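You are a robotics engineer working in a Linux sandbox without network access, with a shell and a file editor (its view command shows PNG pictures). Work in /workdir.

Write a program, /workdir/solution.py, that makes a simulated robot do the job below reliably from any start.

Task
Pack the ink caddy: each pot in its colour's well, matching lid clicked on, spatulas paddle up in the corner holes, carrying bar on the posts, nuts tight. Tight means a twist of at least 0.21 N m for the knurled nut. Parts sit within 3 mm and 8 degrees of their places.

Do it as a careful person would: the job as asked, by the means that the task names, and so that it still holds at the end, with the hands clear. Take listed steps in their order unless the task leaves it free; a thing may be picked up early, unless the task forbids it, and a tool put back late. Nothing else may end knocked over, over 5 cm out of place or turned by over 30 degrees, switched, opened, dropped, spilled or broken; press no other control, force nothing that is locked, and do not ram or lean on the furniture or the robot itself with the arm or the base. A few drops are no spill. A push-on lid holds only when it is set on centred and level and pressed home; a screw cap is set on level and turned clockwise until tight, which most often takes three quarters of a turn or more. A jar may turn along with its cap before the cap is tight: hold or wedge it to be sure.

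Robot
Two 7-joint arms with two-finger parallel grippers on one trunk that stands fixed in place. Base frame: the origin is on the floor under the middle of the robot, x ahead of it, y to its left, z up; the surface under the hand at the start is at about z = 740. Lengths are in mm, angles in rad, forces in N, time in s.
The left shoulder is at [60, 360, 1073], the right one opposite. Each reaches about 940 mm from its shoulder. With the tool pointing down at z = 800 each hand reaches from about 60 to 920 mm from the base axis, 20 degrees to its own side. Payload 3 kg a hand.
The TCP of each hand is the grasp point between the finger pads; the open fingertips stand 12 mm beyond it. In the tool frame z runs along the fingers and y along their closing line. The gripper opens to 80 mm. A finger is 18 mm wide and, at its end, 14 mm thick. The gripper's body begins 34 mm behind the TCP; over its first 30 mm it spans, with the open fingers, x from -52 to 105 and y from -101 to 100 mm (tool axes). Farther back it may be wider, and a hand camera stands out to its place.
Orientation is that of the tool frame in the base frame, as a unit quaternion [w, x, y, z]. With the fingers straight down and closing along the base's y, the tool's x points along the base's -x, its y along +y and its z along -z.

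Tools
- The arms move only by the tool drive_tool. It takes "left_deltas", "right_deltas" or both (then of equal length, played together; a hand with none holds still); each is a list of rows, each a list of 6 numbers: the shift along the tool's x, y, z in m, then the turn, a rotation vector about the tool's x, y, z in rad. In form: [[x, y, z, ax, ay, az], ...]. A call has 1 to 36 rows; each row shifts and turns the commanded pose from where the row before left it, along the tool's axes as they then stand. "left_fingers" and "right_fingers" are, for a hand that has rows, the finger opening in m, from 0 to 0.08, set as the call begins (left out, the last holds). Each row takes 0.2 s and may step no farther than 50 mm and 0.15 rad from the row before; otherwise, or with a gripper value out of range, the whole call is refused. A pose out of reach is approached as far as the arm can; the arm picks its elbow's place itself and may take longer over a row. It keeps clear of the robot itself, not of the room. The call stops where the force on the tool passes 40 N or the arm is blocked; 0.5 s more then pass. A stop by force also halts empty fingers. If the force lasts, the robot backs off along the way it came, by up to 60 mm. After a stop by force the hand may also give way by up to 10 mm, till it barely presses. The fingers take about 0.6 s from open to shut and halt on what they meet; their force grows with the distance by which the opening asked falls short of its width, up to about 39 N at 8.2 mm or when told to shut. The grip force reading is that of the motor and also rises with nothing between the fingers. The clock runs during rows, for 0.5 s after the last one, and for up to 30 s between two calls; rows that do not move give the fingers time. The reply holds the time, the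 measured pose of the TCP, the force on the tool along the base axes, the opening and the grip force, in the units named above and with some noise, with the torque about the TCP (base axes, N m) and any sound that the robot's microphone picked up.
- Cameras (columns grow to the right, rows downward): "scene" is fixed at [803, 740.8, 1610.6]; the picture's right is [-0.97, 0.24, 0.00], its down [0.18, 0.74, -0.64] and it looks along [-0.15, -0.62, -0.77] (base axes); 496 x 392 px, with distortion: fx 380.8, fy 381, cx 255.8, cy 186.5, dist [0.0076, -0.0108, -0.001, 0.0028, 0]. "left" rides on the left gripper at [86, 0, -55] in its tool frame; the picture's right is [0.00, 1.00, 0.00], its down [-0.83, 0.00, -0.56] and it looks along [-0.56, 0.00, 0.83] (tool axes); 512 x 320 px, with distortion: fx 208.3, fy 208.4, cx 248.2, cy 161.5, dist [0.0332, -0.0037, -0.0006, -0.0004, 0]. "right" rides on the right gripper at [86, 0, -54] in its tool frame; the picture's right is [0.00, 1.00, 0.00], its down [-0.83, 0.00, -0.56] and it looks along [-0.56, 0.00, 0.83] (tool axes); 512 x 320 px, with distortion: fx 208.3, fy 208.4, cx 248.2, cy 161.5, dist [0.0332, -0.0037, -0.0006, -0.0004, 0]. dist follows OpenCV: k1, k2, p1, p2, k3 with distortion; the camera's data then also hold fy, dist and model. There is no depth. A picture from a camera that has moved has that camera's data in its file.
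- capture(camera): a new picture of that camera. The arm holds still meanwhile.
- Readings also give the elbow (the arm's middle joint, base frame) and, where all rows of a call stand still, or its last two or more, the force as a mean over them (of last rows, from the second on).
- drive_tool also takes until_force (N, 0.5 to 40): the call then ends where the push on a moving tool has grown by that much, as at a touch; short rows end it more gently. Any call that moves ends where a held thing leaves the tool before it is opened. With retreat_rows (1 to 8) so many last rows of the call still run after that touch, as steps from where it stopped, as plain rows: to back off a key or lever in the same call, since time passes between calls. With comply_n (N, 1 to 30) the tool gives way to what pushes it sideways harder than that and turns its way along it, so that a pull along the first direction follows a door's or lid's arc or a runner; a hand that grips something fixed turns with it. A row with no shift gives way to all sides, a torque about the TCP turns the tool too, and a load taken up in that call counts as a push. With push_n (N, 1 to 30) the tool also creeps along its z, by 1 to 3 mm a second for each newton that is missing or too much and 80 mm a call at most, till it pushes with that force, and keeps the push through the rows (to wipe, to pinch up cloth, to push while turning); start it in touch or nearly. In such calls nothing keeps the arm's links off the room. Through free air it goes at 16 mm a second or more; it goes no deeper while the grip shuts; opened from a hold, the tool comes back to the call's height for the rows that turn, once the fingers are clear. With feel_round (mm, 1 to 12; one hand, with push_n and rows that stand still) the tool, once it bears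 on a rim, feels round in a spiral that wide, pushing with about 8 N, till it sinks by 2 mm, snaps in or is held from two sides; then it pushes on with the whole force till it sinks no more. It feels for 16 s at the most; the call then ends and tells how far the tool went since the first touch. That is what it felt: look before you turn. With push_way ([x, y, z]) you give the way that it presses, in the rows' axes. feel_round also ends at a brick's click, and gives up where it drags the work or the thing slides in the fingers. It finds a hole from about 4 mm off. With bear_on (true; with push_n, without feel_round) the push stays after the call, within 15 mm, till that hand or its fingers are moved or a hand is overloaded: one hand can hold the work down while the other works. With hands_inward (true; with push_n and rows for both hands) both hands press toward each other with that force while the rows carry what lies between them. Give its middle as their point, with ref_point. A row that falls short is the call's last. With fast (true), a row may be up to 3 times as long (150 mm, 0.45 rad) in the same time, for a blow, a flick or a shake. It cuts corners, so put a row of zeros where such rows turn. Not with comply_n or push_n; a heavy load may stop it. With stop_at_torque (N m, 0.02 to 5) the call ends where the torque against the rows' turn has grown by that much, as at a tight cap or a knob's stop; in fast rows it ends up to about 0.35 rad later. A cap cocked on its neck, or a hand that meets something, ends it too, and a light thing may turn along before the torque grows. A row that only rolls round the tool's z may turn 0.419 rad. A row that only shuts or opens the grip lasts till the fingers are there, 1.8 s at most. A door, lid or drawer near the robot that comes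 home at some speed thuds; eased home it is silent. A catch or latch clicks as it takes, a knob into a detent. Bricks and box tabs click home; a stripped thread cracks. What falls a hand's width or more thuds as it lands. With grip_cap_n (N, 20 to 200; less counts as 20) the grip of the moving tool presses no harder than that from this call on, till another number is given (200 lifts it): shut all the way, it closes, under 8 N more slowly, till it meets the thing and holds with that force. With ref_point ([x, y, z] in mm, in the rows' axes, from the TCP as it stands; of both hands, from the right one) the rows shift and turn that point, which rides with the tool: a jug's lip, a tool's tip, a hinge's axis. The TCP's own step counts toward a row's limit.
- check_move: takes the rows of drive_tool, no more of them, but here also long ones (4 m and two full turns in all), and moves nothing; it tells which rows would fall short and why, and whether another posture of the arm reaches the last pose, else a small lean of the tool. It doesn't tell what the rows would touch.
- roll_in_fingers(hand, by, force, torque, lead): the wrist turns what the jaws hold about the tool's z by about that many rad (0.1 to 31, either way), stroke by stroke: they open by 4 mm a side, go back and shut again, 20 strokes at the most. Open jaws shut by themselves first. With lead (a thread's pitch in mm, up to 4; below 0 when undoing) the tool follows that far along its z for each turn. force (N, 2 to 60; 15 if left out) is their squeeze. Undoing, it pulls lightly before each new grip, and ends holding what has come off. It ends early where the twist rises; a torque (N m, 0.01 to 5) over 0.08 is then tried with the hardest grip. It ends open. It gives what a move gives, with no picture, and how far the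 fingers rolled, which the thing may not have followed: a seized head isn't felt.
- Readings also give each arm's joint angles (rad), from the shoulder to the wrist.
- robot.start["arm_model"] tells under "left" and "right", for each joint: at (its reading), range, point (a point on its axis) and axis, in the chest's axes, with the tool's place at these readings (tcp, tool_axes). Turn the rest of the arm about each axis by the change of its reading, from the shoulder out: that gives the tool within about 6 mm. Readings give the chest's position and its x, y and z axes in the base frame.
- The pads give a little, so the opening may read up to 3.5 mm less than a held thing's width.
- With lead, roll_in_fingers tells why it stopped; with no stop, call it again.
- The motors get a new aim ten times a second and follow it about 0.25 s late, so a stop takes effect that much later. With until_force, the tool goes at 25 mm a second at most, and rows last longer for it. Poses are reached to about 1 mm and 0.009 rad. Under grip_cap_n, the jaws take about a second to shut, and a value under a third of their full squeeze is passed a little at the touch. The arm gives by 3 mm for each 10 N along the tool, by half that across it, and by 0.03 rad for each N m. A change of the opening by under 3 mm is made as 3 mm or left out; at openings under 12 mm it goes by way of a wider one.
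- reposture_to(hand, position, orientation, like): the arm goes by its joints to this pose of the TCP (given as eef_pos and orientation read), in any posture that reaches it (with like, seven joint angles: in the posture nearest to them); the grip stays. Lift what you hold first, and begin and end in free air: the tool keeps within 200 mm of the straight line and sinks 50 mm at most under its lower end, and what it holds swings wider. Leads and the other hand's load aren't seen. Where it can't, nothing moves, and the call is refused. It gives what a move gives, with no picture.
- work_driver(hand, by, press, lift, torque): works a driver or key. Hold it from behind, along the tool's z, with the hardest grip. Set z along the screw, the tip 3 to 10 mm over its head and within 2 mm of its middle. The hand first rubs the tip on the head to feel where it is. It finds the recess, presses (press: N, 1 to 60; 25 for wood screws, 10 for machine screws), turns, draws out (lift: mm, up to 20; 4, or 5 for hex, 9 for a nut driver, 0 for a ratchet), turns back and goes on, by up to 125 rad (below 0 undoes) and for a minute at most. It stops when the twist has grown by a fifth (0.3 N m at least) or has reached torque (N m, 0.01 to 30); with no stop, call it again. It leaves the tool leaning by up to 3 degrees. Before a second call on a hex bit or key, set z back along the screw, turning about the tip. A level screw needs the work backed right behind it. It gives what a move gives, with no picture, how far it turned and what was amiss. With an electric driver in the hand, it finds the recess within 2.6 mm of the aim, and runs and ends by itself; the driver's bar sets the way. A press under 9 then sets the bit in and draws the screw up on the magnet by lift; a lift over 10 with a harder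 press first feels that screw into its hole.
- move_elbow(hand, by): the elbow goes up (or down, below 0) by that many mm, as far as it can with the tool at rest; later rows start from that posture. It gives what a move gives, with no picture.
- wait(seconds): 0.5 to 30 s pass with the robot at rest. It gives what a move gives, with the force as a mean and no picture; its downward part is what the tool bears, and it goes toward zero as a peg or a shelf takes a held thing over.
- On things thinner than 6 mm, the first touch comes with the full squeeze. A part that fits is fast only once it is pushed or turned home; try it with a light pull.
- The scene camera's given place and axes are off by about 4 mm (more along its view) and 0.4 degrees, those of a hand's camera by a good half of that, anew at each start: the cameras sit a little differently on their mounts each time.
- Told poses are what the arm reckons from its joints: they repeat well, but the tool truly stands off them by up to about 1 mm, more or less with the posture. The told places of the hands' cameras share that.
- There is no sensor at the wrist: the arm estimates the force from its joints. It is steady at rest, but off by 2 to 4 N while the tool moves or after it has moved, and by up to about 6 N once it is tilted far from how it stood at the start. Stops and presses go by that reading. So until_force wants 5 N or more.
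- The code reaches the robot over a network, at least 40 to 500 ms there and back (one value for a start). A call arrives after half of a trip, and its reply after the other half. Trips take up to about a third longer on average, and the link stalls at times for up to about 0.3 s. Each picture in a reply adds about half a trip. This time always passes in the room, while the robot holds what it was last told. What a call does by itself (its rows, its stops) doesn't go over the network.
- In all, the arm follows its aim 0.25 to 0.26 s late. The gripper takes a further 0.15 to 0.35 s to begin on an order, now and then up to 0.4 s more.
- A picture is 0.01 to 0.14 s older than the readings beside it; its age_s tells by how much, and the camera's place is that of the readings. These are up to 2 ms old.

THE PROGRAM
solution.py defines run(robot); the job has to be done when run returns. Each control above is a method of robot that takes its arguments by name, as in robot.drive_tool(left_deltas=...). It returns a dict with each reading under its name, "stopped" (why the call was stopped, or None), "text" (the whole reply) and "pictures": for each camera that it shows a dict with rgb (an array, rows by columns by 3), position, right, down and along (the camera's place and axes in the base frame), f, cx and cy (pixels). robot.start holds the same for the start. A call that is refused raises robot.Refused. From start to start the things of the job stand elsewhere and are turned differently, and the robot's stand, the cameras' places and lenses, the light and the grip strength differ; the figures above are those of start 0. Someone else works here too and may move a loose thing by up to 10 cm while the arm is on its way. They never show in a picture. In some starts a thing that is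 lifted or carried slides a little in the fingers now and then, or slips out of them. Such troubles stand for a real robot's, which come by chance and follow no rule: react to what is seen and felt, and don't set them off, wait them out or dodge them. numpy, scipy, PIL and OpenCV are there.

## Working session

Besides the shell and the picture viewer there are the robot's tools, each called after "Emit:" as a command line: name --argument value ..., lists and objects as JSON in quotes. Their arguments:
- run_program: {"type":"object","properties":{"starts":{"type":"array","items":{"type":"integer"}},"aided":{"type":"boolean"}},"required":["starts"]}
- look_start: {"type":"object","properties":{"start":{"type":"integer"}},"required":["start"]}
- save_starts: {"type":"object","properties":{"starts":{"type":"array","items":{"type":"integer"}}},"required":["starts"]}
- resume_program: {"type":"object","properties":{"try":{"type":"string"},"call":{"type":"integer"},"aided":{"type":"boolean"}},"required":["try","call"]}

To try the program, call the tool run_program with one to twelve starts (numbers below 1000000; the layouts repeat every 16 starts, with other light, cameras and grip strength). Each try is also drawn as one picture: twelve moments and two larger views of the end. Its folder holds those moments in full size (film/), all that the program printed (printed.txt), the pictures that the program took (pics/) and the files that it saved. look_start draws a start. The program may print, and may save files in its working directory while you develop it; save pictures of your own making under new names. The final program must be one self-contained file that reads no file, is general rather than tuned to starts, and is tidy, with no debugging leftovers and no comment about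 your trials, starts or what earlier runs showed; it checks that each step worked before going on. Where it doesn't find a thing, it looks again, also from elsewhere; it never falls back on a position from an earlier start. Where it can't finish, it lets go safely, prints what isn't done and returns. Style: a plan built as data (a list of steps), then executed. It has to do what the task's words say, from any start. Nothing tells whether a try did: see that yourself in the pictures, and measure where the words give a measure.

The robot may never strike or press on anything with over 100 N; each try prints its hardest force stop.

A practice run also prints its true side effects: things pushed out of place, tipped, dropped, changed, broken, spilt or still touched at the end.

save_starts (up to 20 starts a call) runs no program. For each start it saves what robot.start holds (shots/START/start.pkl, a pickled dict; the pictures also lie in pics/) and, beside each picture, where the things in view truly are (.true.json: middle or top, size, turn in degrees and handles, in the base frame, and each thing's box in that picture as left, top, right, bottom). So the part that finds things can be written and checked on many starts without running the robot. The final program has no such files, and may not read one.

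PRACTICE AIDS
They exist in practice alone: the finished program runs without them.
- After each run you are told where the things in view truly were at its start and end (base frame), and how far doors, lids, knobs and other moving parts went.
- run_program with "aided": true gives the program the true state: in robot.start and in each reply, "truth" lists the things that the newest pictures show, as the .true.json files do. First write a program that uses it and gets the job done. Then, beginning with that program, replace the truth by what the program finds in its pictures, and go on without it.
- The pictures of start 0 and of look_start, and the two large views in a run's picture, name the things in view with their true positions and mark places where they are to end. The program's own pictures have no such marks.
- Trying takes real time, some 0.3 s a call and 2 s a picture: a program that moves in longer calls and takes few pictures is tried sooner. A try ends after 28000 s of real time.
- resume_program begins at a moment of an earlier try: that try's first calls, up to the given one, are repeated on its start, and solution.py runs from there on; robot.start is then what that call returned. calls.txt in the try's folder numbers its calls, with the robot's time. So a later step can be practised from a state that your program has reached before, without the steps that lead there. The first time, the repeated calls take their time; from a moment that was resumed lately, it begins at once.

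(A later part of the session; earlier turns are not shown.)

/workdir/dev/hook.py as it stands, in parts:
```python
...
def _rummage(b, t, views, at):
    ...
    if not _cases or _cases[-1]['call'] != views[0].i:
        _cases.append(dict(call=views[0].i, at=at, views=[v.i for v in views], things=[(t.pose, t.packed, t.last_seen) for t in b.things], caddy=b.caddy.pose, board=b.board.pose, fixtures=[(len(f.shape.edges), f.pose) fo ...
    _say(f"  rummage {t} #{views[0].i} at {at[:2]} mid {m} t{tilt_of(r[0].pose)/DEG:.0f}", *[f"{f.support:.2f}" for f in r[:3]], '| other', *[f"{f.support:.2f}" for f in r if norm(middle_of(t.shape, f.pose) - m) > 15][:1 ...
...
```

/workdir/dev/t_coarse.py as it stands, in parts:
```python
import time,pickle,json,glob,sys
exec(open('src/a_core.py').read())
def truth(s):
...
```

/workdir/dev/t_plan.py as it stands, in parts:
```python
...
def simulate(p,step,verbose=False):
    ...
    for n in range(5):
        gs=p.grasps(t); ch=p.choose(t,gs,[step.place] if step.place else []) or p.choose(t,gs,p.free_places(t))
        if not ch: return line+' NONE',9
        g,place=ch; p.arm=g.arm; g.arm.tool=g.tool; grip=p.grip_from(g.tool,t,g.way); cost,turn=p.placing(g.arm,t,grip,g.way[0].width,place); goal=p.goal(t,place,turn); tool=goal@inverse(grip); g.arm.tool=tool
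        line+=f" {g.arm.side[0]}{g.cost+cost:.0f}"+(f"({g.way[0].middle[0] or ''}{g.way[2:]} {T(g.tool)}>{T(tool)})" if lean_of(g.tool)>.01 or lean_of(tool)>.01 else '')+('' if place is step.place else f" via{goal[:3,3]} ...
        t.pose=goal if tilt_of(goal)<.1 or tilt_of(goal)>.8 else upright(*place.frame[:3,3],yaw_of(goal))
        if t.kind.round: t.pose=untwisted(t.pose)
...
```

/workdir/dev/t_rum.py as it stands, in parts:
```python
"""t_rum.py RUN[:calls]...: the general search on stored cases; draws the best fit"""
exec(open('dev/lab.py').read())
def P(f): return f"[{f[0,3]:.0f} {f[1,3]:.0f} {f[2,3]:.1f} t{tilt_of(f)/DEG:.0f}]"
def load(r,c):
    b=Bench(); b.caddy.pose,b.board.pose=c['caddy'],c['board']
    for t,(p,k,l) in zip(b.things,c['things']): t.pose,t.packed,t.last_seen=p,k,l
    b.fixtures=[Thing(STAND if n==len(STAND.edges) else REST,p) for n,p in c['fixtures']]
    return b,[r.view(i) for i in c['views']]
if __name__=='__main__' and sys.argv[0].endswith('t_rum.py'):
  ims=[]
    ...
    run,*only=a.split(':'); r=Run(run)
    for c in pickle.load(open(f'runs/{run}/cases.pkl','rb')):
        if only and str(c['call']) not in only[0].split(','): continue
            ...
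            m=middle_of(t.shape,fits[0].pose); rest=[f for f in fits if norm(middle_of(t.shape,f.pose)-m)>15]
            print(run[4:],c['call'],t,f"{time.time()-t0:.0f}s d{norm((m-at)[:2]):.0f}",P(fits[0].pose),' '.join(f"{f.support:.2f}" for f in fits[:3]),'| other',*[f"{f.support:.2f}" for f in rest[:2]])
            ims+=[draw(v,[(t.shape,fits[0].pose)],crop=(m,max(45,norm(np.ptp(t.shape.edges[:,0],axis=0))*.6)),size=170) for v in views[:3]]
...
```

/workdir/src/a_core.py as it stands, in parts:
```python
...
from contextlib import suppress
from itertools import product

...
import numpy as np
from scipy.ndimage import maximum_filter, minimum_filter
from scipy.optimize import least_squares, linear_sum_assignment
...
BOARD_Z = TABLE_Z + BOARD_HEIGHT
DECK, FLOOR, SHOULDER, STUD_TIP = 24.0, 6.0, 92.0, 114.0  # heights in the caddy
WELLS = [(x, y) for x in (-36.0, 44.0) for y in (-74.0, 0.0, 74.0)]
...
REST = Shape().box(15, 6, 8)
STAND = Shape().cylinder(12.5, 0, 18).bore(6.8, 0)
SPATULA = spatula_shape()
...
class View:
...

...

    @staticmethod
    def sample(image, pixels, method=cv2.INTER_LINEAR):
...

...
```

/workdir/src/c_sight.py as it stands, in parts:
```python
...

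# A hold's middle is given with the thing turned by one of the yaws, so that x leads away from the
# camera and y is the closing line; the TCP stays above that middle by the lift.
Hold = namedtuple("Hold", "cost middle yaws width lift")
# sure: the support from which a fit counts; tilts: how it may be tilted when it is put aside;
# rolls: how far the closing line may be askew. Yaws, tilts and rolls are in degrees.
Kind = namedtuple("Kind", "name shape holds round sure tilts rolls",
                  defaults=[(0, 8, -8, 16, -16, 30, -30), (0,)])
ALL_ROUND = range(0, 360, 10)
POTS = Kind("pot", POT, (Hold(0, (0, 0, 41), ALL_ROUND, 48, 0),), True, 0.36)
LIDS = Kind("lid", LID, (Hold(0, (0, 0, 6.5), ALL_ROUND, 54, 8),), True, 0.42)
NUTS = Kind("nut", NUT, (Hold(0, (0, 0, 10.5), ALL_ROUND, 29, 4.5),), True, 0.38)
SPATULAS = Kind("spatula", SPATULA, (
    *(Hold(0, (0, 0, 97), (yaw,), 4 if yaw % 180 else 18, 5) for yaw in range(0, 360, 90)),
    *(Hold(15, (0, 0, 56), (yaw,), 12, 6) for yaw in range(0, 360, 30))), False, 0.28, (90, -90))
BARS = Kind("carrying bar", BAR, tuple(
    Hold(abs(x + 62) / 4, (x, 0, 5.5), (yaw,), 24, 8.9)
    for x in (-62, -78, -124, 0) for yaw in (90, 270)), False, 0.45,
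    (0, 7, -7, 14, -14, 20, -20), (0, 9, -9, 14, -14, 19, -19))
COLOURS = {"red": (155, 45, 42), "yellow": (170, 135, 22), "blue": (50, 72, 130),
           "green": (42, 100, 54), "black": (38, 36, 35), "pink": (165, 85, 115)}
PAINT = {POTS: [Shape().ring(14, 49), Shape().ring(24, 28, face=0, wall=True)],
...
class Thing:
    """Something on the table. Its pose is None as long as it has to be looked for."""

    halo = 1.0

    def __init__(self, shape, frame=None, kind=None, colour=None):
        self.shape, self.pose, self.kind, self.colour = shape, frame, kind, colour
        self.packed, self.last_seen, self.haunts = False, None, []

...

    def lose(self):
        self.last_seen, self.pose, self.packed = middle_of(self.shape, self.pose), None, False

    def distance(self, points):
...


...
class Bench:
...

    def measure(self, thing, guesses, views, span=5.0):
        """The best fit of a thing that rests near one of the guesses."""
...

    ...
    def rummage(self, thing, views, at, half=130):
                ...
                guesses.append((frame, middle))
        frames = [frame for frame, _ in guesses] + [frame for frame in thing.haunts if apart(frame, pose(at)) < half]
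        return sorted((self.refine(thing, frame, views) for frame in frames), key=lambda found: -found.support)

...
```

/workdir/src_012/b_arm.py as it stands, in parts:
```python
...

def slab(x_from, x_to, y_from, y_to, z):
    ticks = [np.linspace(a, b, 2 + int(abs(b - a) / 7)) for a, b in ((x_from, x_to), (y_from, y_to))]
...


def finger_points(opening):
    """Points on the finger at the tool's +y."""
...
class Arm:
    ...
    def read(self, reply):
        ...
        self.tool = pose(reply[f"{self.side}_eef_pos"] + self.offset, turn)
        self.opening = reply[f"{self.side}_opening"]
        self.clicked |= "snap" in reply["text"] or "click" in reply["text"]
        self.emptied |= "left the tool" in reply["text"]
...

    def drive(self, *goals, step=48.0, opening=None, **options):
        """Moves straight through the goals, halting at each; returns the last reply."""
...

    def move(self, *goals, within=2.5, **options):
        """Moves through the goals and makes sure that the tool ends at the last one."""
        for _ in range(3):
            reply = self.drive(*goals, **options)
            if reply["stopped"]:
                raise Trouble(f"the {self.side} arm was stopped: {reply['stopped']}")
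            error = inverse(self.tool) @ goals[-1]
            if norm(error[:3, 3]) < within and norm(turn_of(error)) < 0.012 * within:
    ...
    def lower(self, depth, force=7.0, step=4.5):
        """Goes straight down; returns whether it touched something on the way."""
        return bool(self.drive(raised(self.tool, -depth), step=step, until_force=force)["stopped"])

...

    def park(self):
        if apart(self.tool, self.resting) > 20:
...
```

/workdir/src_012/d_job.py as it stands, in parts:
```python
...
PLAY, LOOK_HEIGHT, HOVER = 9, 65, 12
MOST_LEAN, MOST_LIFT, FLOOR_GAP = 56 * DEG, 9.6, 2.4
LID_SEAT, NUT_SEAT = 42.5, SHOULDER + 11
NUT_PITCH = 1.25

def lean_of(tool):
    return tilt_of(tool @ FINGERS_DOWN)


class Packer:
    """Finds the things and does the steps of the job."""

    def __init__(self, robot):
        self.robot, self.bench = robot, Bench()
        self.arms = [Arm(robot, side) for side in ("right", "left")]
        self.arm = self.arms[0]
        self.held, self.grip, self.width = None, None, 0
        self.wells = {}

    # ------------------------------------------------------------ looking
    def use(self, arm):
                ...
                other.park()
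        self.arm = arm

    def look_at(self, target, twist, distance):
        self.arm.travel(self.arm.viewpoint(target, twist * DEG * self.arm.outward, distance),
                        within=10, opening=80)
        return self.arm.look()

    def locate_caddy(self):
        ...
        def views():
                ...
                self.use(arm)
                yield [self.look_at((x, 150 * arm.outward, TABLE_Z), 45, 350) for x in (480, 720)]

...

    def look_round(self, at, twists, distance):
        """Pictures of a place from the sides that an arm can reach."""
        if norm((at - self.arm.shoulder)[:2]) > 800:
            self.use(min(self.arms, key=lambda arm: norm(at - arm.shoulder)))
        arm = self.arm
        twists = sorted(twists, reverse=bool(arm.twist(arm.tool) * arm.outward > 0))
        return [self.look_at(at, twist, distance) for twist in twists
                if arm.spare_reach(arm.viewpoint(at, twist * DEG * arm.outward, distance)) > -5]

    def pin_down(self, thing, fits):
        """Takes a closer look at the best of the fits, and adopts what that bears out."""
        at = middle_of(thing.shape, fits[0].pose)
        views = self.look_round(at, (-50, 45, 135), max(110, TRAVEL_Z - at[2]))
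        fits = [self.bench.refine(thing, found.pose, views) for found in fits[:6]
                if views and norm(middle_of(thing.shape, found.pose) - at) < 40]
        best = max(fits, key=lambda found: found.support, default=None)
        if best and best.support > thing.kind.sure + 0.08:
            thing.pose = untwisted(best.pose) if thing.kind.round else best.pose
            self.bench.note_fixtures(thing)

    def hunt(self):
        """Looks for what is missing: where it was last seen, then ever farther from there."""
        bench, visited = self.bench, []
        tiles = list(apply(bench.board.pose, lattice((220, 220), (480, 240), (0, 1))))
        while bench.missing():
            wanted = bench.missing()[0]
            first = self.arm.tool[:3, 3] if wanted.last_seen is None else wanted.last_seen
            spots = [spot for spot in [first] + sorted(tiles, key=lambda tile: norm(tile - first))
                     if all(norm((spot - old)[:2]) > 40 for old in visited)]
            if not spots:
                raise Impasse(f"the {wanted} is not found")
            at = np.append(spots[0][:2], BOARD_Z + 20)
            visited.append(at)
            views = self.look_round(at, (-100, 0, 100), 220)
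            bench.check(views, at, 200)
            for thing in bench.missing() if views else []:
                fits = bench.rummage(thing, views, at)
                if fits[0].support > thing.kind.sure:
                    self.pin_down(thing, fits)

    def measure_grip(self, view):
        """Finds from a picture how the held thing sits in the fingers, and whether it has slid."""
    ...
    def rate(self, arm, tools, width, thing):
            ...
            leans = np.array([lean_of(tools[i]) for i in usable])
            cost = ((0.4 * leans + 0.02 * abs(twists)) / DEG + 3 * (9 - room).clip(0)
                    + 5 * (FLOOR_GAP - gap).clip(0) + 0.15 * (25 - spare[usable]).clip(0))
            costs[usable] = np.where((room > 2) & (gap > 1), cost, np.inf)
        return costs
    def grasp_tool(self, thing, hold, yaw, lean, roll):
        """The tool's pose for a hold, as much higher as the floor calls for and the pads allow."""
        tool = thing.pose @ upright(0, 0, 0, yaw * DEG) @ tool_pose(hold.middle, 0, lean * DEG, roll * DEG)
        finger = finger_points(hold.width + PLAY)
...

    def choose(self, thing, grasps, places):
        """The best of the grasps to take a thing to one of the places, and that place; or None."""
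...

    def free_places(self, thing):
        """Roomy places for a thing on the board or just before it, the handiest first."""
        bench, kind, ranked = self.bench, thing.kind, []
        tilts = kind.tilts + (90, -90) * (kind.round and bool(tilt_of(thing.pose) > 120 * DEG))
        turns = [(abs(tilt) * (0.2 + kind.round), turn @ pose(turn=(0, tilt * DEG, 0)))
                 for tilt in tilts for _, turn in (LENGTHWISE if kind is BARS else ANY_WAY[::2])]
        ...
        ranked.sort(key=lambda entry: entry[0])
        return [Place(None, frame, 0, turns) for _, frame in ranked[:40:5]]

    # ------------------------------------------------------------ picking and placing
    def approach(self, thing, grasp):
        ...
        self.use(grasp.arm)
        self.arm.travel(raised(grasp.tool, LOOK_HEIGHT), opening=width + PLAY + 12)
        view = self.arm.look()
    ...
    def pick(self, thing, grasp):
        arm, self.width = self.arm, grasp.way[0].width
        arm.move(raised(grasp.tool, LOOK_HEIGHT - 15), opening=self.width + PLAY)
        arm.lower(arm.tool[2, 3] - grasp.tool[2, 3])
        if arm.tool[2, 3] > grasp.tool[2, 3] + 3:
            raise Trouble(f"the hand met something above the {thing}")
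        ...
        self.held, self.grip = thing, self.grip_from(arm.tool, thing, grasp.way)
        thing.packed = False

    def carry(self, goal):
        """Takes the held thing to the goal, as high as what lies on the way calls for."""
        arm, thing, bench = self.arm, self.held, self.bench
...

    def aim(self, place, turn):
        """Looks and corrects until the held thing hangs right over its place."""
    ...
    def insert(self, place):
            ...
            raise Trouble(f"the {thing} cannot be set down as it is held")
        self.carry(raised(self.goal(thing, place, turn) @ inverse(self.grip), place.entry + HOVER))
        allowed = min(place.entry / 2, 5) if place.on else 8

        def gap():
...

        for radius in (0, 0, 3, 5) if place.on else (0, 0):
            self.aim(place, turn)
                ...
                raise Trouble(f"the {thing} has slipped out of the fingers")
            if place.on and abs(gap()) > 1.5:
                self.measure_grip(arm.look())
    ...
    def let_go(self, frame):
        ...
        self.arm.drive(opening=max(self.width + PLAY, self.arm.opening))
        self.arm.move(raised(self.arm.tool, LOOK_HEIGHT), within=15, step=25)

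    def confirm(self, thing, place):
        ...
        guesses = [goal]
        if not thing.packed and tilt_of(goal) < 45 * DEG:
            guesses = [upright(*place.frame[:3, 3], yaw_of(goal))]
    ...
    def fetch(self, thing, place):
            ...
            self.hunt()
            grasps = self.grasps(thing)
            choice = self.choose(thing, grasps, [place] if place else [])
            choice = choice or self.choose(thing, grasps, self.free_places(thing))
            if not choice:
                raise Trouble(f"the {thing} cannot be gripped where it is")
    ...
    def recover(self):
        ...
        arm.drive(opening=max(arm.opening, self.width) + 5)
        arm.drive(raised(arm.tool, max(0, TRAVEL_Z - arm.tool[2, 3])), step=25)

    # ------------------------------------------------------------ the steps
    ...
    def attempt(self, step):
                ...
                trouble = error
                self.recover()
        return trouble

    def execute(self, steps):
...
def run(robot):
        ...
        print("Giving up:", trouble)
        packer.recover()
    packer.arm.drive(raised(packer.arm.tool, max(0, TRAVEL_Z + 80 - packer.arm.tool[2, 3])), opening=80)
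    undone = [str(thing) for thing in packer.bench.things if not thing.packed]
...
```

View /workdir/view/a.png

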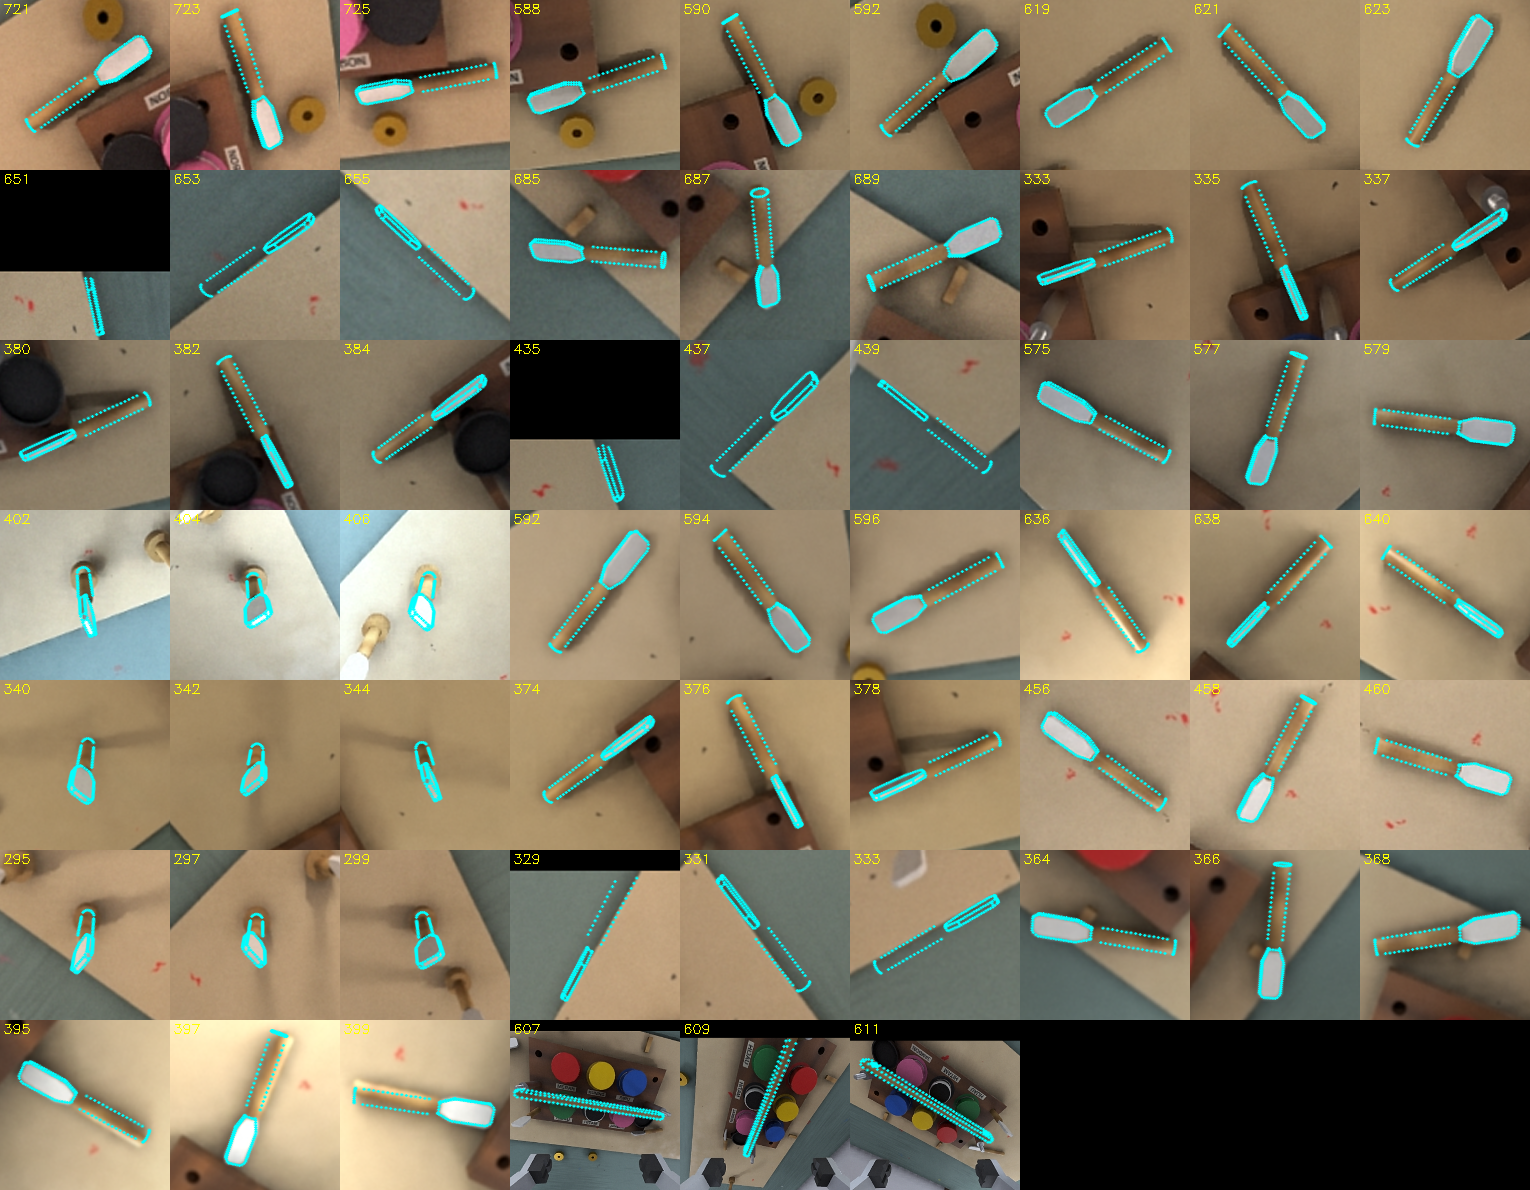

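```bash
cd /workdir && python3 dev/crop.py 256 110 112:651 114:435 120:329 111:753
```

```text
(no output)
```

View /workdir/view/a.png

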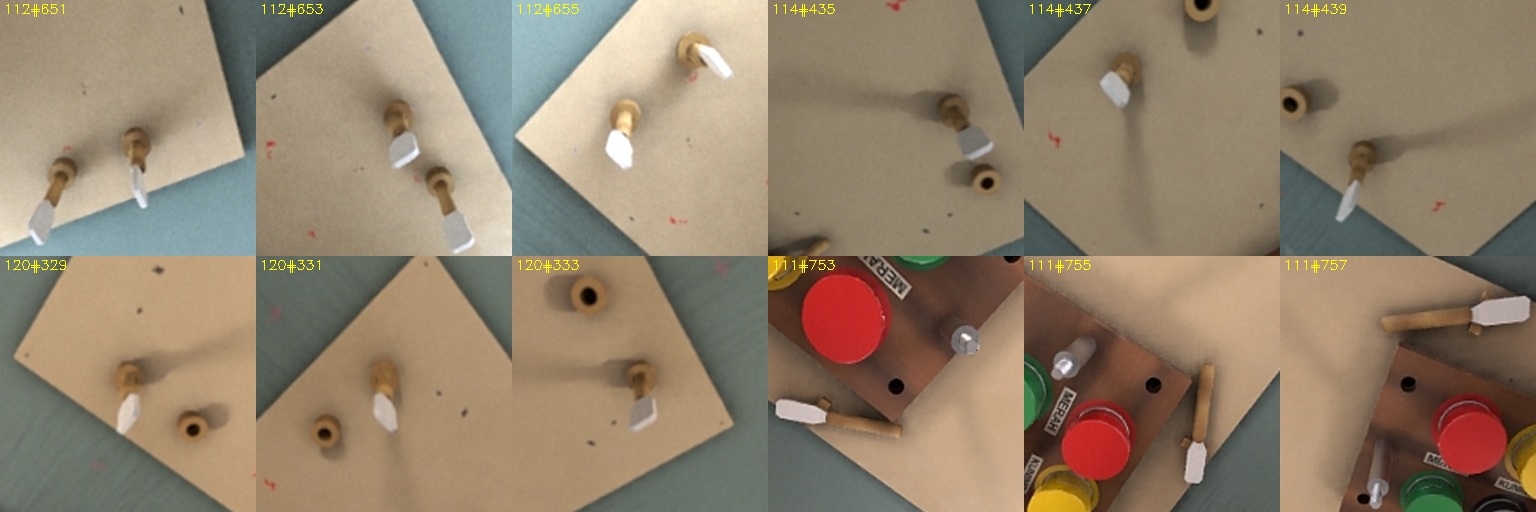

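```bash
cd /workdir && python3 - <<'E'
def sub(f,a,b):
    s=open(f).read(); assert s.count(a)==1,(f,s.count(a),a); open(f,'w').write(s.replace(a,b))
def cut(f,a,b,new):
    s=open(f).read(); i=s.index(a); j=s.index(b,i) if b else len(s); open(f,'w').write(s[:i]+new+s[j:])
A,B,C,D=['src/'+x for x in('a_core.py','b_arm.py','c_sight.py','d_job.py')]
sub(A,'import maximum_filter, minimum_filter','import maximum_filter, minimum_filter, uniform_filter1d')

# ---- arm
sub(B,'''def slab(''','''def lean_of(tool):
    return tilt_of(tool @ FINGERS_DOWN)


def way_out(tool):
    """The steepest way up on which the fingers pass what stands between them."""
    return unit(UP - tool[2, 1] * tool[:3, 1])


def backed(tool, distance):
    return pose(distance * way_out(tool)) @ tool


def slab(''')
sub(D,'''def lean_of(tool):
    return tilt_of(tool @ FINGERS_DOWN)


''','')
sub(B,'''        self.opening = reply[f"{self.side}_opening"]
''','''        self.opening, self.joints = reply[f"{self.side}_opening"], reply[f"{self.side}_joint angles"]
''')
cut(B,'    def drive(self','    def move(self','''    def follow(self, path, opening=None, **options):
        """Moves through poses that lie close together; returns why it was stopped, if it was."""
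        moves = [inverse(a) @ b for a, b in zip([self.tool] + path, path)]
        rows = [np.round([*m[:3, 3] / 1000, *turn_of(m)], 7).tolist() for m in moves] or [[0.0] * 6]
        if opening is not None:
            options[f"{self.side}_fingers"] = float(min(opening, 80)) / 1000
        for first in range(0, len(rows), 36):
            options[f"{self.side}_deltas"] = rows[first:first + 36]
            stop = self.read(self.robot.drive_tool(**options))["stopped"]
            if stop:
                return stop
        return None

    def drive(self, *goals, step=48.0, **options):
        """Moves straight through the goals, halting at each."""
        path = [self.tool]
        for goal in goals:
            halfway = self.between(path[-1], goal, [0.5])[0]
            turn = 2 * norm(turn_of(inverse(path[-1]) @ halfway))
            count = int(max(norm(goal[:3, 3] - path[-1][:3, 3]) / step, turn / 0.135)) + 1
            strides = np.cumsum([0.5] + [1] * (count - 1) + [0.5] if count > 1 else [1])
            path += self.between(path[-1], goal, strides / count) + [goal]
        return self.follow(path[1:-1], **options)

''')
sub(B,'''            reply = self.drive(*goals, **options)
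            if reply["stopped"]:
                raise Trouble(f"the {self.side} arm was stopped: {reply['stopped']}")
''','''            self.expect_no(self.drive(*goals, **options))
''')
sub(B,'''    def move(self''','''    def expect_no(self, stop):
        if stop:
            raise Trouble(f"the {self.side} arm was stopped: {stop}")

    def move(self''')
sub(B,'until_force=force)["stopped"])','until_force=force))')
cut(B,'    def park(self):',None,'''    def rise(self, height):
        self.drive(backed(self.tool, np.clip(height - self.tool[2, 3], 0, 40)), step=20)
        self.drive(raised(self.tool, max(0, height - self.tool[2, 3])))

    def unwind(self):
        """Gives the arm its first posture again if its shoulder has wound up."""
        if abs(self.joints[2]) > 1.3:
            home = tool_pose((500, 340 * self.outward, 1120), 0)
            self.rise(TRAVEL_Z + 60)
            self.drive(home)
            with suppress(self.robot.Refused):
                self.read(self.robot.reposture_to(
                    hand=self.side, position=home[:3, 3].tolist(), orientation=[0.0, 0.0, 1.0, 0.0],
                    like=self.robot.start[f"{self.side}_joint angles"]))

    def park(self):
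        if apart(self.tool, self.resting) > 20:
            self.unwind()
            self.travel(self.resting, within=10)

    def viewpoint(self, target, twist, distance):
        """A pose within reach from which the camera has the target in the middle of its view."""
        outward = (target - self.shoulder) * (1, 1, 0)
        short = max(0, norm(outward) - 720)
        sight = max(distance, 1.2 * short) * UP - short * unit(outward)
        yaw = self.bearing(target) + (twist - 45) * DEG * self.outward
        tilt = unit(np.cross(UP, sight)) * np.arctan2(short, sight[2])
        return pose(target + sight, tilt) @ tool_pose((0, 0, 0), yaw, 6 * DEG)
''')

# ---- things
cut(C,"# A hold's middle",'COLOURS = ','''# A hold's middle is given with the thing turned by one of the yaws, so that x leads away from the
# camera and y is the closing line; the TCP stays above that middle by the lift, and the hand may
# roll about x by one of the rolls. Yaws, rolls and tilts are in degrees.
Hold = namedtuple("Hold", "cost middle yaws width lift rolls", defaults=[(0,)])
# sure: the support from which a fit counts; tilts: how it may be tilted when it is put aside.
Kind = namedtuple("Kind", "name shape holds round sure tilts", defaults=[(0, 8, 16, 30, 90, 180)])
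ALL_ROUND = range(0, 360, 10)
POTS = Kind("pot", POT, (Hold(0, (0, 0, 41), ALL_ROUND, 48, 0),), True, 0.36)
LIDS = Kind("lid", LID, (Hold(0, (0, 0, 6.5), ALL_ROUND, 54, 8),), True, 0.42)
NUTS = Kind("nut", NUT, (Hold(0, (0, 0, 10.5), ALL_ROUND, 29, 4.5),), True, 0.38)
SPATULAS = Kind("spatula", SPATULA, (
    *(Hold(0, (0, 0, 97), (yaw,), 18, 5) for yaw in (0, 180)),
    *(Hold(cost, (0, 0, z), ALL_ROUND, 12, 6) for cost, z in ((15, 62), (25, 40), (35, 14)))),
    False, 0.28, (90,))
BARS = Kind("carrying bar", BAR, tuple(
    Hold(abs(x + 62) / 4, (x, 0, 5.5), (yaw,), *across)
    for x in (-62, -78, -124, 0) for yaw in (90, 270)
    for across in ((24, 8.9, (0, 9, -9, 14, -14, 19, -19)), (11, 5, (90, -90)))),
    False, 0.45, (0, 7, 14, 20, 60))
''')
sub(C,'''        self.last_seen, self.pose, self.packed = middle_of(self.shape, self.pose), None, False
''','''        self.haunts.append(self.pose)
        self.pose, self.packed = None, False
''')
sub(C,'self.packed, self.last_seen, self.haunts = False, None, []','self.packed, self.haunts = False, []')
sub(C,'''    """Something on the table. Its pose is None as long as it has to be looked for."""''',
'''    """Something on the table.

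    Its pose is None as long as it has to be looked for; haunts are poses that it had or was to have.
    """''')
sub(C,"for frame in thing.haunts if apart","for frame in thing.haunts[-4:] if apart")
sub(C,'''    def measure(self, thing''','''    def trace_caddy(self, views):
        """Searches far and wide for a caddy that has been moved; returns whether it is found."""
        yaws = yaw_of(self.caddy.pose) + np.arange(-44, 45, 2) * DEG
        chart = Chart(views, self.caddy.pose[:2, 3], (300, 340), 3)
        self.move_caddy(chart.match(CADDY.top(), BOARD_Z, yaws=yaws)[0][0])
        return any([self.measure_caddy(view) for view in views])

    def measure(self, thing''')
open(C,'a').write('''

class Terrain:
    """The heights all over the table, to find ways on which a load can stay low."""

    def __init__(self, bench, load):
        spots = bench.board.pose[:3, 3] + lattice((150 * CELL, CELL), (210 * CELL, CELL), (0, 1))
        self.heights = bench.relief(spots, load).clip(BOARD_Z).reshape(421, 301).astype(np.float32)
        self.spots = spots[:, :2].reshape(421, 301, 2)

    def spread(self, radius):
        disc = cv2.getStructuringElement(cv2.MORPH_ELLIPSE, (2 * int(radius / CELL) + 1,) * 2)
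        return cv2.dilate(self.heights, disc)

    def gaps(self, points):
        """For each set of points, how high it is above what lies under it or close by."""
        ground = View.sample(self.spread(12), (points[..., :2] - self.spots[0, 0]) / CELL, cv2.INTER_NEAREST)
        return (points[..., 2] - ground.clip(BOARD_Z)).min(axis=-1)

    def route(self, start, end, shoulder):
        """A line between two places that leads round high things and stays within reach."""
        spots = self.spots[::3, ::3]
        climb = np.maximum(self.spread(48), self.spread(100) - 70)[::3, ::3] - BOARD_Z
        cost = 1 + 0.15 * climb + (np.abs(norm(spots - shoulder[:2], axis=2) - 540) - 220).clip(0)
        first, last = (np.unravel_index(norm(spots - at, axis=2).argmin(), cost.shape) for at in (start, end))
        steps = [step for step in product((-1, 0, 1), repeat=2) if any(step)]
        ahead = np.full(cost.shape, np.inf)
        ahead[last] = 0
        for _ in range(sum(cost.shape)):
            ahead = np.min([ahead] + [np.roll(ahead, step, (0, 1)) + norm(step) * cost for step in steps], axis=0)
        cells = [first]
        while cells[-1] != last:
            cells.append(min((tuple(np.add(cells[-1], step)) for step in steps), key=ahead.__getitem__))
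        line = uniform_filter1d(np.array([spots[cell] for cell in cells]), 5, axis=0, mode="nearest")
        return np.vstack([start, line[1:-1], end])
''')

# ---- job
sub(D,'MOST_LEAN, MOST_LIFT, FLOOR_GAP = 56 * DEG, 9.6, 2.4','MOST_LEAN, FLOOR_GAP, HEADROOM = 56 * DEG, 2.2, 15')
sub(D,'LID_SEAT, NUT_SEAT','CONVINCING = 0.47\nLID_SEAT, NUT_SEAT')
sub(D,'''        self.arm = arm

    def look_at(self, target, twist, distance):
        self.arm.travel(self.arm.viewpoint(target, twist * DEG * self.arm.outward, distance),
                        within=10, opening=80)
''','''        self.arm = arm
        arm.unwind()

    def look_at(self, target, twist, distance):
        self.arm.travel(self.arm.viewpoint(target, twist, distance), within=10, opening=80)
''')
sub(D,'self.look_at((x, 150 * arm.outward, TABLE_Z), 45, 350)','self.look_at(np.array([x, 150 * arm.outward, TABLE_Z]), 45, 350)')
cut(D,'    def look_round(','    def measure_grip(','''    def look_round(self, at, twists, distance):
        """Pictures of a place from those of the given sides that an arm can reach."""
        self.use(min(self.arms, key=lambda arm: max(norm((at - arm.shoulder)[:2]), 720) + (arm is not self.arm)))
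        arm, views = self.arm, []
        for twist in sorted(twists, reverse=bool(arm.twist(arm.tool) * arm.outward > 0)):
            if arm.spare_reach(arm.viewpoint(at, twist, distance)) > -5:
                with suppress(Trouble):
                    views.append(self.look_at(at, twist, distance))
        return views

    def follow_caddy(self):
        """Makes sure of the caddy's place, and searches for it if it has been moved."""
        bench, at = self.bench, self.bench.caddy.pose[:3, 3] + DECK * UP
        views = self.look_round(at, (45,), 200)
        if not any(map(bench.measure_caddy, views)):
            views += self.look_round(at, (-60, 135), 260)
            if not views or not bench.trace_caddy(views):
                raise Impasse("the caddy is not found")

    def pin_down(self, thing, fits):
        """Takes a closer look at the best of the fits, and adopts what that bears out."""
        at = middle_of(thing.shape, fits[0].pose)
        views = self.look_round(at, (-50, 45, 135), max(110, TRAVEL_Z - at[2]))
        fits = [self.bench.refine(thing, found.pose, views) for found in fits[:6]
                if views and norm(middle_of(thing.shape, found.pose) - at) < 40]
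        best = max(fits, key=lambda found: found.support, default=None)
        if best and best.support > max(CONVINCING, thing.kind.sure + 0.08):
            thing.pose = untwisted(best.pose) if thing.kind.round else best.pose

    def hunt(self):
        """Looks for what is missing: where it was last seen, then ever farther from there."""
        bench, visited = self.bench, []
        tiles = list(apply(bench.board.pose, lattice((220, 220), (480, 240), (0, 1))))
        while bench.missing():
            wanted = bench.missing()[0]
            first = middle_of(wanted.shape, (wanted.haunts or [bench.caddy.pose])[-1])
            spots = [spot for spot in [first] + sorted(tiles, key=lambda tile: norm(tile - first))
                     if all(norm((spot - old)[:2]) > 40 for old in visited)]
            if not spots:
                raise Impasse(f"the {wanted} is not found")
            at = np.append(spots[0][:2], BOARD_Z + 20)
            visited.append(at)
            views = self.look_round(at, (-100, 0, 100), 220)
            bench.check(views, at, 200)
            for thing in bench.missing() if views else []:
                fits = bench.rummage(thing, views, at)
                if fits[0].support > max(0.8 * CONVINCING, thing.kind.sure):
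                    self.pin_down(thing, fits)

''')
sub(D,'(room > 2) & (gap > 1)','(room > 2) & (gap > 0.7)')
cut(D,'        tool = thing.pose @ upright(0, 0, 0, yaw * DEG) @ tool_pose(hold.middle','    @staticmethod','''        tool = hold_frame(thing, hold) @ upright(0, 0, 0, yaw * DEG) @ tool_pose(hold.middle, 0, lean * DEG, roll * DEG)
        finger = finger_points(hold.width + PLAY)
        fingers = apply(tool, np.vstack([finger, finger * (1, -1, 1)]))
        pad_depth = np.abs(way_out(tool) @ tool[:3, :3]) @ (9, 0, 12)
        lifts = np.linspace(hold.lift, max(hold.lift, pad_depth - 2.4), 12)
        gaps = self.bench.floor_gap(fingers + lifts[:, None, None] * way_out(tool)).min(axis=1)
        return backed(tool, lifts[np.minimum(gaps, FLOOR_GAP).argmax()])

    def grasps(self, thing):
        """The ways in which the arms can grip a thing, the cheapest first."""
        found = []
        leans = range(-176, 180, 8 if tilt_of(thing.pose) < 0.1 else 4)
        for hold in thing.kind.holds:
            frames = {yaw: hold_frame(thing, hold) @ upright(0, 0, 0, yaw * DEG) for yaw in hold.yaws}
            for lean, roll in product(leans, hold.rolls):
                hand = tool_pose(hold.middle, 0, lean * DEG, roll * DEG)
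                ways = [(hold, yaw, lean, roll) for yaw in frames if lean_of(frames[yaw] @ hand) < MOST_LEAN]
                tools = [self.grasp_tool(thing, *way) for way in ways]
                cramped = np.array([np.inf if thing.distance(apply(tool, HAND_BODY)).min() < 4 else 0 for tool in tools])
                for arm in self.arms if ways else []:
                    costs = self.rate(arm, tools, hold.width, thing) + cramped + hold.cost + 5 * (arm is not self.arm)
                    found.append(Grasp(costs.min(), arm, ways[costs.argmin()], tools[costs.argmin()]))
        return sorted((grasp for grasp in found if np.isfinite(grasp.cost)), key=lambda grasp: grasp.cost)

''')
sub(D,'''class Packer:''','''def hold_frame(thing, hold):
    return untwisted(thing.pose) if hold.yaws is ALL_ROUND else thing.pose


class Packer:''')
sub(D,'''        tilts = kind.tilts + (90, -90) * (kind.round and bool(tilt_of(thing.pose) > 120 * DEG))
''','''        tilts = sorted({way * tilt for tilt in kind.tilts for way in (1, -1)})
''')
sub(D,'''        return [Place(None, frame, 0, turns) for _, frame in ranked[:40:5]]
''','''        stands = [Place(None, stand.pose, STAND_HEIGHT, ANY_WAY) for stand in bench.fixtures
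                  if kind is SPATULAS and stand.shape is STAND and bench.around(stand.pose[:3, 3], 20) == [stand]]
        return stands + [Place(None, frame, 0, turns) for _, frame in ranked[:40:5]]
''')
sub(A,'STAND = Shape().cylinder(12.5, 0, 18).bore(6.8, 0)','STAND = Shape().cylinder(12.5, 0, STAND_HEIGHT).bore(6.8, 0)')
sub(A,'DECK, FLOOR, SHOULDER','STAND_HEIGHT = 18.0\nDECK, FLOOR, SHOULDER')
sub(D,'self.arm.travel(raised(grasp.tool, LOOK_HEIGHT), opening','self.arm.travel(backed(grasp.tool, LOOK_HEIGHT), opening')
sub(D,'''        arm.move(raised(grasp.tool, LOOK_HEIGHT - 15), opening=self.width + PLAY)
        arm.lower(arm.tool[2, 3] - grasp.tool[2, 3])
''','''        arm.move(backed(grasp.tool, LOOK_HEIGHT - 15), opening=self.width + PLAY)
        arm.drive(grasp.tool, step=4.5, until_force=7)
''')
sub(D,'''        thing.packed = False

    def carry''','''        thing.packed = False
        thing.haunts.append(thing.pose)

    def carry''')
cut(D,'        """Takes the held thing to the goal','    def aim(','''        """Takes the held thing to the goal, low and round what stands in the way."""
        arm, terrain = self.arm, Terrain(self.bench, self.held)
        line = terrain.route(arm.tool[:2, 3], goal[:2, 3], arm.shoulder)
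        lengths = np.append(0, np.cumsum(norm(np.diff(line, axis=0), axis=1)))
        turn = 2 * norm(turn_of(inverse(arm.tool) @ arm.between(arm.tool, goal, [0.5])[0]))
        fractions = np.linspace(0, 1, 2 + int(max(lengths[-1] / 25, turn / 0.11)))
        path = arm.between(arm.tool, goal, fractions)
        for tool, fraction in zip(path, fractions):
            tool[:3, 3] = *(np.interp(fraction * lengths[-1], lengths, axis) for axis in line.T), 0
        load = np.vstack([apply(self.grip, self.held.shape.edges[:, 0]), hand_points(self.width)])
        heights = HEADROOM - terrain.gaps(np.array([apply(tool, load) for tool in path]))
        heights[-1] = max(heights[-1], goal[2, 3])
        heights[0] = max(heights[0], arm.tool[2, 3])
        rows_off = np.abs(np.subtract.outer(*[range(len(path))] * 2))
        heights = (heights - 30 * (rows_off - 1).clip(0)).max(axis=1)
        path = [raised(tool, height) for tool, height in zip(path, heights)]
        arm.move(path[0], step=30)
        arm.expect_no(arm.follow(path[1:]))
        arm.move(goal, step=10, until_force=12)

''')
sub(D,'''        self.carry(raised(self.goal(thing, place, turn) @ inverse(self.grip), place.entry + HOVER))
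        allowed = min(place.entry / 2, 5) if place.on else 8
''','''        thing.haunts.append(self.goal(thing, place, turn))
        self.carry(raised(thing.haunts[-1] @ inverse(self.grip), place.entry + HOVER))
        allowed = min(place.entry / 2, 5) if place.entry else 8
''')
sub(D,'for radius in (0, 0, 3, 5) if place.on else (0, 0):','for radius in (0, 0, 3, 5) if place.entry else (0, 0):')
sub(D,'if place.on and abs(gap()) > 1.5:','if place.entry and abs(gap()) > 1.5:')
sub(D,'self.arm.move(raised(self.arm.tool, LOOK_HEIGHT), within=15, step=25)','self.arm.move(backed(self.arm.tool, LOOK_HEIGHT), within=15, step=25)')
sub(D,'tilt_of(goal) < 45 * DEG','tilt_of(goal) < 65 * DEG')
sub(D,'''        arm.drive(raised(arm.tool, max(0, TRAVEL_Z - arm.tool[2, 3])), step=25)
''','''        arm.rise(TRAVEL_Z)
''')
sub(D,'''                self.recover()
        return trouble''','''                self.recover()
                self.follow_caddy()
        return trouble''')
sub(D,'''        packer.recover()
    packer.arm.drive(raised(packer.arm.tool, max(0, TRAVEL_Z + 80 - packer.arm.tool[2, 3])), opening=80)
''','''        with suppress(robot.Refused):
            packer.recover()
    packer.arm.rise(TRAVEL_Z + 80)
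''')
E
sed -i 's/t.pose,t.packed,t.last_seen=p,k,l/t.pose,t.packed,t.last_seen=p,k,l; t.haunts=l if isinstance(l,list) else []/' dev/t_rum.py
sed -i 's/(t.pose, t.packed, t.last_seen) for t in b.things/(t.pose, t.packed, list(t.haunts) or None) for t in b.things/' dev/hook.py
sed -i 's/at=c.get(.at.,np.append(t.last_seen\[:2\],BOARD_Z+20))/at=c["at"]/' dev/t_rum.py
time python3 dev/t_plan.py 0 1 2 3 4 5 6 7
```

```text
0 56 carc l37(-62(-16, 14) y-92 l21 z775>y-90 l16 z758) via[425. 110. 743.]t14 | spas r11((-8, 0) y0 l8 z854>y0 l8 z860) | nutn l11((0, 0) y-20 l24 z761>y-20 l0 z758) via[516. 155. 740.]t0 l0
1 81 carc l13(-62(0, 9) y-90 l9 z774>y-90 l2 z756) via[375. 110. 741.]t7 | nutn l62((-40, 0) y-180 l50 z759>y180 l10 z756) via[471. 155. 744.]t30 l0
2 55 carc l51(-124(-8, 14) y-91 l16 z774>y-90 l8 z757) via[425.  60. 743.]t14 | spas r8((-8, 0) y0 l8 z854>y0 l8 z860) | nutn l11((0, 0) y-20 l24 z761>y-20 l0 z758) via[516. 105. 740.]t0 l0
3 85 carc l7 via[326. 110. 740.]t0 | nutn l62((-40, 0) y-180 l50 z759>y180 l10 z756) via[421. 155. 744.]t30 l0
4 55 carc l37(-62(-16, 14) y-92 l21 z775>y-90 l16 z758) via[425. 110. 743.]t14 | spas r11((-8, 0) y0 l8 z854>y0 l8 z860) | nutn l11((0, 0) y-20 l24 z761>y-20 l0 z758) via[516. 155. 740.]t0 l0
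5 84 carc l7 via[326. 110. 740.]t0 | nutn l62((-40, 0) y-180 l50 z759>y180 l10 z756) via[421. 155. 744.]t30 l0
6 59 carc r4 via[326.  10. 740.]t0 | nutn l11((0, 0) y-20 l24 z761>y-20 l0 z758) via[416.  55. 740.]t0 l0
7 70 carc r5 via[326.  10. 740.]t0 | nutn l62((-40, 0) y-180 l50 z759>y180 l10 z756) via[421.  55. 744.]t30 l0
real	9m6.159s
user	8m28.153s
sys	0m31.609s
```

```bash
cd /workdir && python3 - <<'E'
def sub(f,a,b):
    s=open(f).read(); assert s.count(a)==1,(f,s.count(a),a); open(f,'w').write(s.replace(a,b))
def cut(f,a,b,new):
    s=open(f).read(); i=s.index(a); j=s.index(b,i) if b else len(s); open(f,'w').write(s[:i]+new+s[j:])
A,B,C,D=['src/'+x for x in('a_core.py','b_arm.py','c_sight.py','d_job.py')]
sub(A,'from itertools import product','from functools import lru_cache\nfrom itertools import product')
sub(B,'def finger_points(','@lru_cache(64)\ndef finger_points(')
cut(D,'    def grasps(self, thing):','    @staticmethod','''    @staticmethod
    def styles(thing):
        """Groups of ways to grip a thing that differ in their yaw only, each with its least cost."""
        groups = []
        leans = range(-176, 180, 8 if tilt_of(thing.pose) < 0.1 else 4)
        for hold in thing.kind.holds:
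            frames = {yaw: hold_frame(thing, hold) @ upright(0, 0, 0, yaw * DEG) for yaw in hold.yaws}
            for lean, roll in product(leans, hold.rolls):
                hand = tool_pose(hold.middle, 0, lean * DEG, roll * DEG)
                slants = {yaw: lean_of(frame @ hand) for yaw, frame in frames.items()}
                ways = [(hold, yaw, lean, roll) for yaw, slant in slants.items() if slant < MOST_LEAN]
                if ways:
                    groups.append((hold.cost + LEAN_COST * min(slants.values()), ways))
        return sorted(groups, key=lambda group: group[0])

    def grasps(self, thing, ways):
        """For each arm that can grip a thing in one of these ways, the best of them."""
        hold, tools = ways[0][0], [self.grasp_tool(thing, *way) for way in ways]
        cramped = thing.distance(np.array([apply(tool, HAND_BODY) for tool in tools])).min(axis=1) < 4
        for arm in [] if cramped.all() else self.arms:
            costs = np.where(cramped, np.inf, self.rate(arm, tools, hold.width, thing))
            best = costs.argmin()
            yield Grasp(costs[best] + hold.cost + 5 * (arm is not self.arm), arm, ways[best], tools[best])

''')
cut(D,'    def choose(self','    def free_places','''    def choose(self, thing, places):
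        """The best grasp to take a thing to one of the places, and that place; or None."""
        least, best = np.inf, None
        for bound, ways in self.styles(thing) if places else []:
            if bound > least:
                break
            for grasp, (rank, place) in product(self.grasps(thing, ways), enumerate(places)):
                cost = grasp.cost + 2 * rank
                if cost < least:
                    grip = self.grip_from(grasp.tool, thing, grasp.way)
                    cost += self.placing(grasp.arm, thing, grip, grasp.way[0].width, place)[0]
                if cost < least:
                    least, best = cost, (grasp, place)
        return best

''')
sub(D,'''            grasps = self.grasps(thing)
            choice = self.choose(thing, grasps, [place] if place else [])
            choice = choice or self.choose(thing, grasps, self.free_places(thing))
''','''            choice = self.choose(thing, [place] if place else []) or self.choose(thing, self.free_places(thing))
''')
sub(D,'((0.4 * leans + 0.02 * abs(twists)) / DEG + 3','(LEAN_COST * leans + 0.02 * abs(twists) / DEG + 3')
sub(D,'CONVINCING = 0.47','CONVINCING, LEAN_COST = 0.47, 0.4 / DEG')
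sub('dev/t_plan.py','gs=p.grasps(t); ch=p.choose(t,gs,[step.place] if step.place else []) or p.choose(t,gs,p.free_places(t))','ch=p.choose(t,[step.place] if step.place else []) or p.choose(t,p.free_places(t))')
sub('dev/t_plan.py','tilt_of(goal)>.8','tilt_of(goal)>1.13')
sub('dev/t_plan.py',"{g.way[0].middle[0] or ''}","{g.way[0].middle[0] or g.way[0].middle[2]}")
E
time python3 dev/t_plan.py 0 1
cat > dev/t_lying.py <<'E'
"""plans for every dropped thing that was found in the stored cases (found poses are cached)"""
exec(open('dev/t_plan.py').read().replace("__name__=='__main__'","False"))
exec(open('dev/t_rum.py').read().replace("__name__=='__main__'","False").replace("exec(open('dev/lab.py').read())",""))
cache=pickle.load(open('dev/found.pkl','rb')) if os.path.exists('dev/found.pkl') else {}
for a in sys.argv[1:]:
    n,calls,what=a.split(':'); run=[x for x in sorted(os.listdir('runs')) if x.endswith('start'+n)][-1]; r=Run(run)
    for c in pickle.load(open(f'runs/{run}/cases.pkl','rb')):
        if str(c['call']) not in calls.split(','): continue
        b,views=load(r,c); t=[t for t in b.missing() if what in str(t) and t.last_seen is not None][-1]
        key=(run,c['call'],what)
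        if key not in cache: cache[key]=b.rummage(t,views,c['at'])[0].pose; pickle.dump(cache,open('dev/found.pkl','wb'))
        t.pose=untwisted(cache[key]) if t.kind.round else cache[key]
        p=Packer(r.stub); p.bench=b; p.wells=dict(zip(['pink','black','green','blue','yellow','red'],WELLS))
        steps=[s for s in p.plan() if s.thing is t and s.place]; step=steps[0]
        if t.kind is SPATULAS:
            holes=[h for h in HOLES if not any(x.packed and norm(x.pose[:2,3]-apply(b.caddy.pose,(*h,0))[:2])<5 for x in b.all_of(SPATULAS))]
            step=step._replace(place=step.place._replace(frame=pose((*min(holes,key=lambda h:norm(apply(b.caddy.pose,(*h,0))-t.pose[:3,3])),FLOOR))))
        t0=time.time(); where=P(t.pose); print(n,c['call'],where,simulate(p,step)[0],f"{time.time()-t0:.0f}s",flush=True)
E
timeout 550 python3 dev/t_lying.py 111:721:spat 112:588,619,685:spat 113:333:spat 114:380,575:spat 117:592,636:spat
```

```text
0 51 carc l37(-62(-16, 14) y-92 l21 z775>y-90 l16 z758) via[425. 110. 743.]t14 | spas r11(97(-8, 0) y0 l8 z854>y0 l8 z860) | nutn l11(10.5(0, 0) y-20 l24 z761>y-20 l0 z758) via[516. 155. 740.]t0 l0
1 48 carc l13(-62(0, 9) y-90 l9 z774>y-90 l2 z756) via[375. 110. 741.]t7 | nutn l62(10.5(-40, 0) y-180 l50 z759>y180 l10 z756) via[471. 155. 744.]t30 l0
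real	1m39.925s
user	1m29.497s
sys	0m10.607s
Traceback (most recent call last):
  File "/workdir/dev/t_lying.py", line 9, in <module>
    b,views=load(r,c); t=[t for t in b.missing() if what in str(t) and t.last_seen is not None][-1]
                                                                       ^^^^^^^^^^^
AttributeError: 'Thing' object has no attribute 'last_seen'
```

```bash
cd /workdir && sed -i 's/t.pose,t.packed,t.last_seen=p,k,l/t.pose,t.packed,t.last_seen=p,k,l/' dev/t_rum.py && grep -n "last_seen" dev/t_rum.py; cat > /tmp/prof.py <<'E'
exec(open('dev/t_plan.py').read().replace("__name__=='__main__'","False"))
import cProfile,pstats
p=setup(0); pr=cProfile.Profile(); pr.enable()
for step in p.plan()[:15]:
    t0=time.time(); simulate(p,step); print(round(time.time()-t0,1),end=' ')
pr.disable(); pstats.Stats(pr).sort_stats('cumtime').print_stats(14)
E
python3 /tmp/prof.py | cut -c1-130
```

```text
6:    for t,(p,k,l) in zip(b.things,c['things']): t.pose,t.packed,t.last_seen=p,k,l; t.haunts=l if isinstance(l,list) else []
17:            if t.last_seen is None or (only and len(only)>1 and only[1] not in str(t)): continue
0.9 0.6 0.2 0.2 0.2 0.2 0.6 1.5 1.4 1.3 0.5 0.8 1.8 0.3 0.3          2187670 function calls (2181362 primitive calls) in 10.820 se

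   Ordered by: cumulative time
   List reduced from 201 to 14 due to restriction <14>

   ncalls  tottime  percall  cumtime  percall filename:lineno(function)
       15    0.001    0.000   10.819    0.721 <string>:13(simulate)
       16    0.010    0.001    9.941    0.621 src/d_job.py:250(choose)
    13334    0.053    0.000    8.633    0.001 src/c_sight.py:63(distance)
     1514    0.034    0.000    8.528    0.006 src/d_job.py:175(rate)
      268    0.113    0.000    7.667    0.029 src/c_sight.py:185(clearance)
19639/13334    1.662    0.000    7.648    0.001 src/a_core.py:168(distance)
     2242    0.019    0.000    6.613    0.003 src/d_job.py:216(grasps)
    96516    5.045    0.000    5.045    0.000 {method 'reduce' of 'numpy.ufunc' objects}
      118    0.017    0.000    3.657    0.031 src/d_job.py:239(placing)
    25224    0.012    0.000    2.691    0.000 {method 'max' of 'numpy.ndarray' objects}
     3562    0.120    0.000    1.114    0.000 src/d_job.py:191(grasp_tool)
     3830    0.032    0.000    1.043    0.000 src/c_sight.py:177(floor_gap)
```

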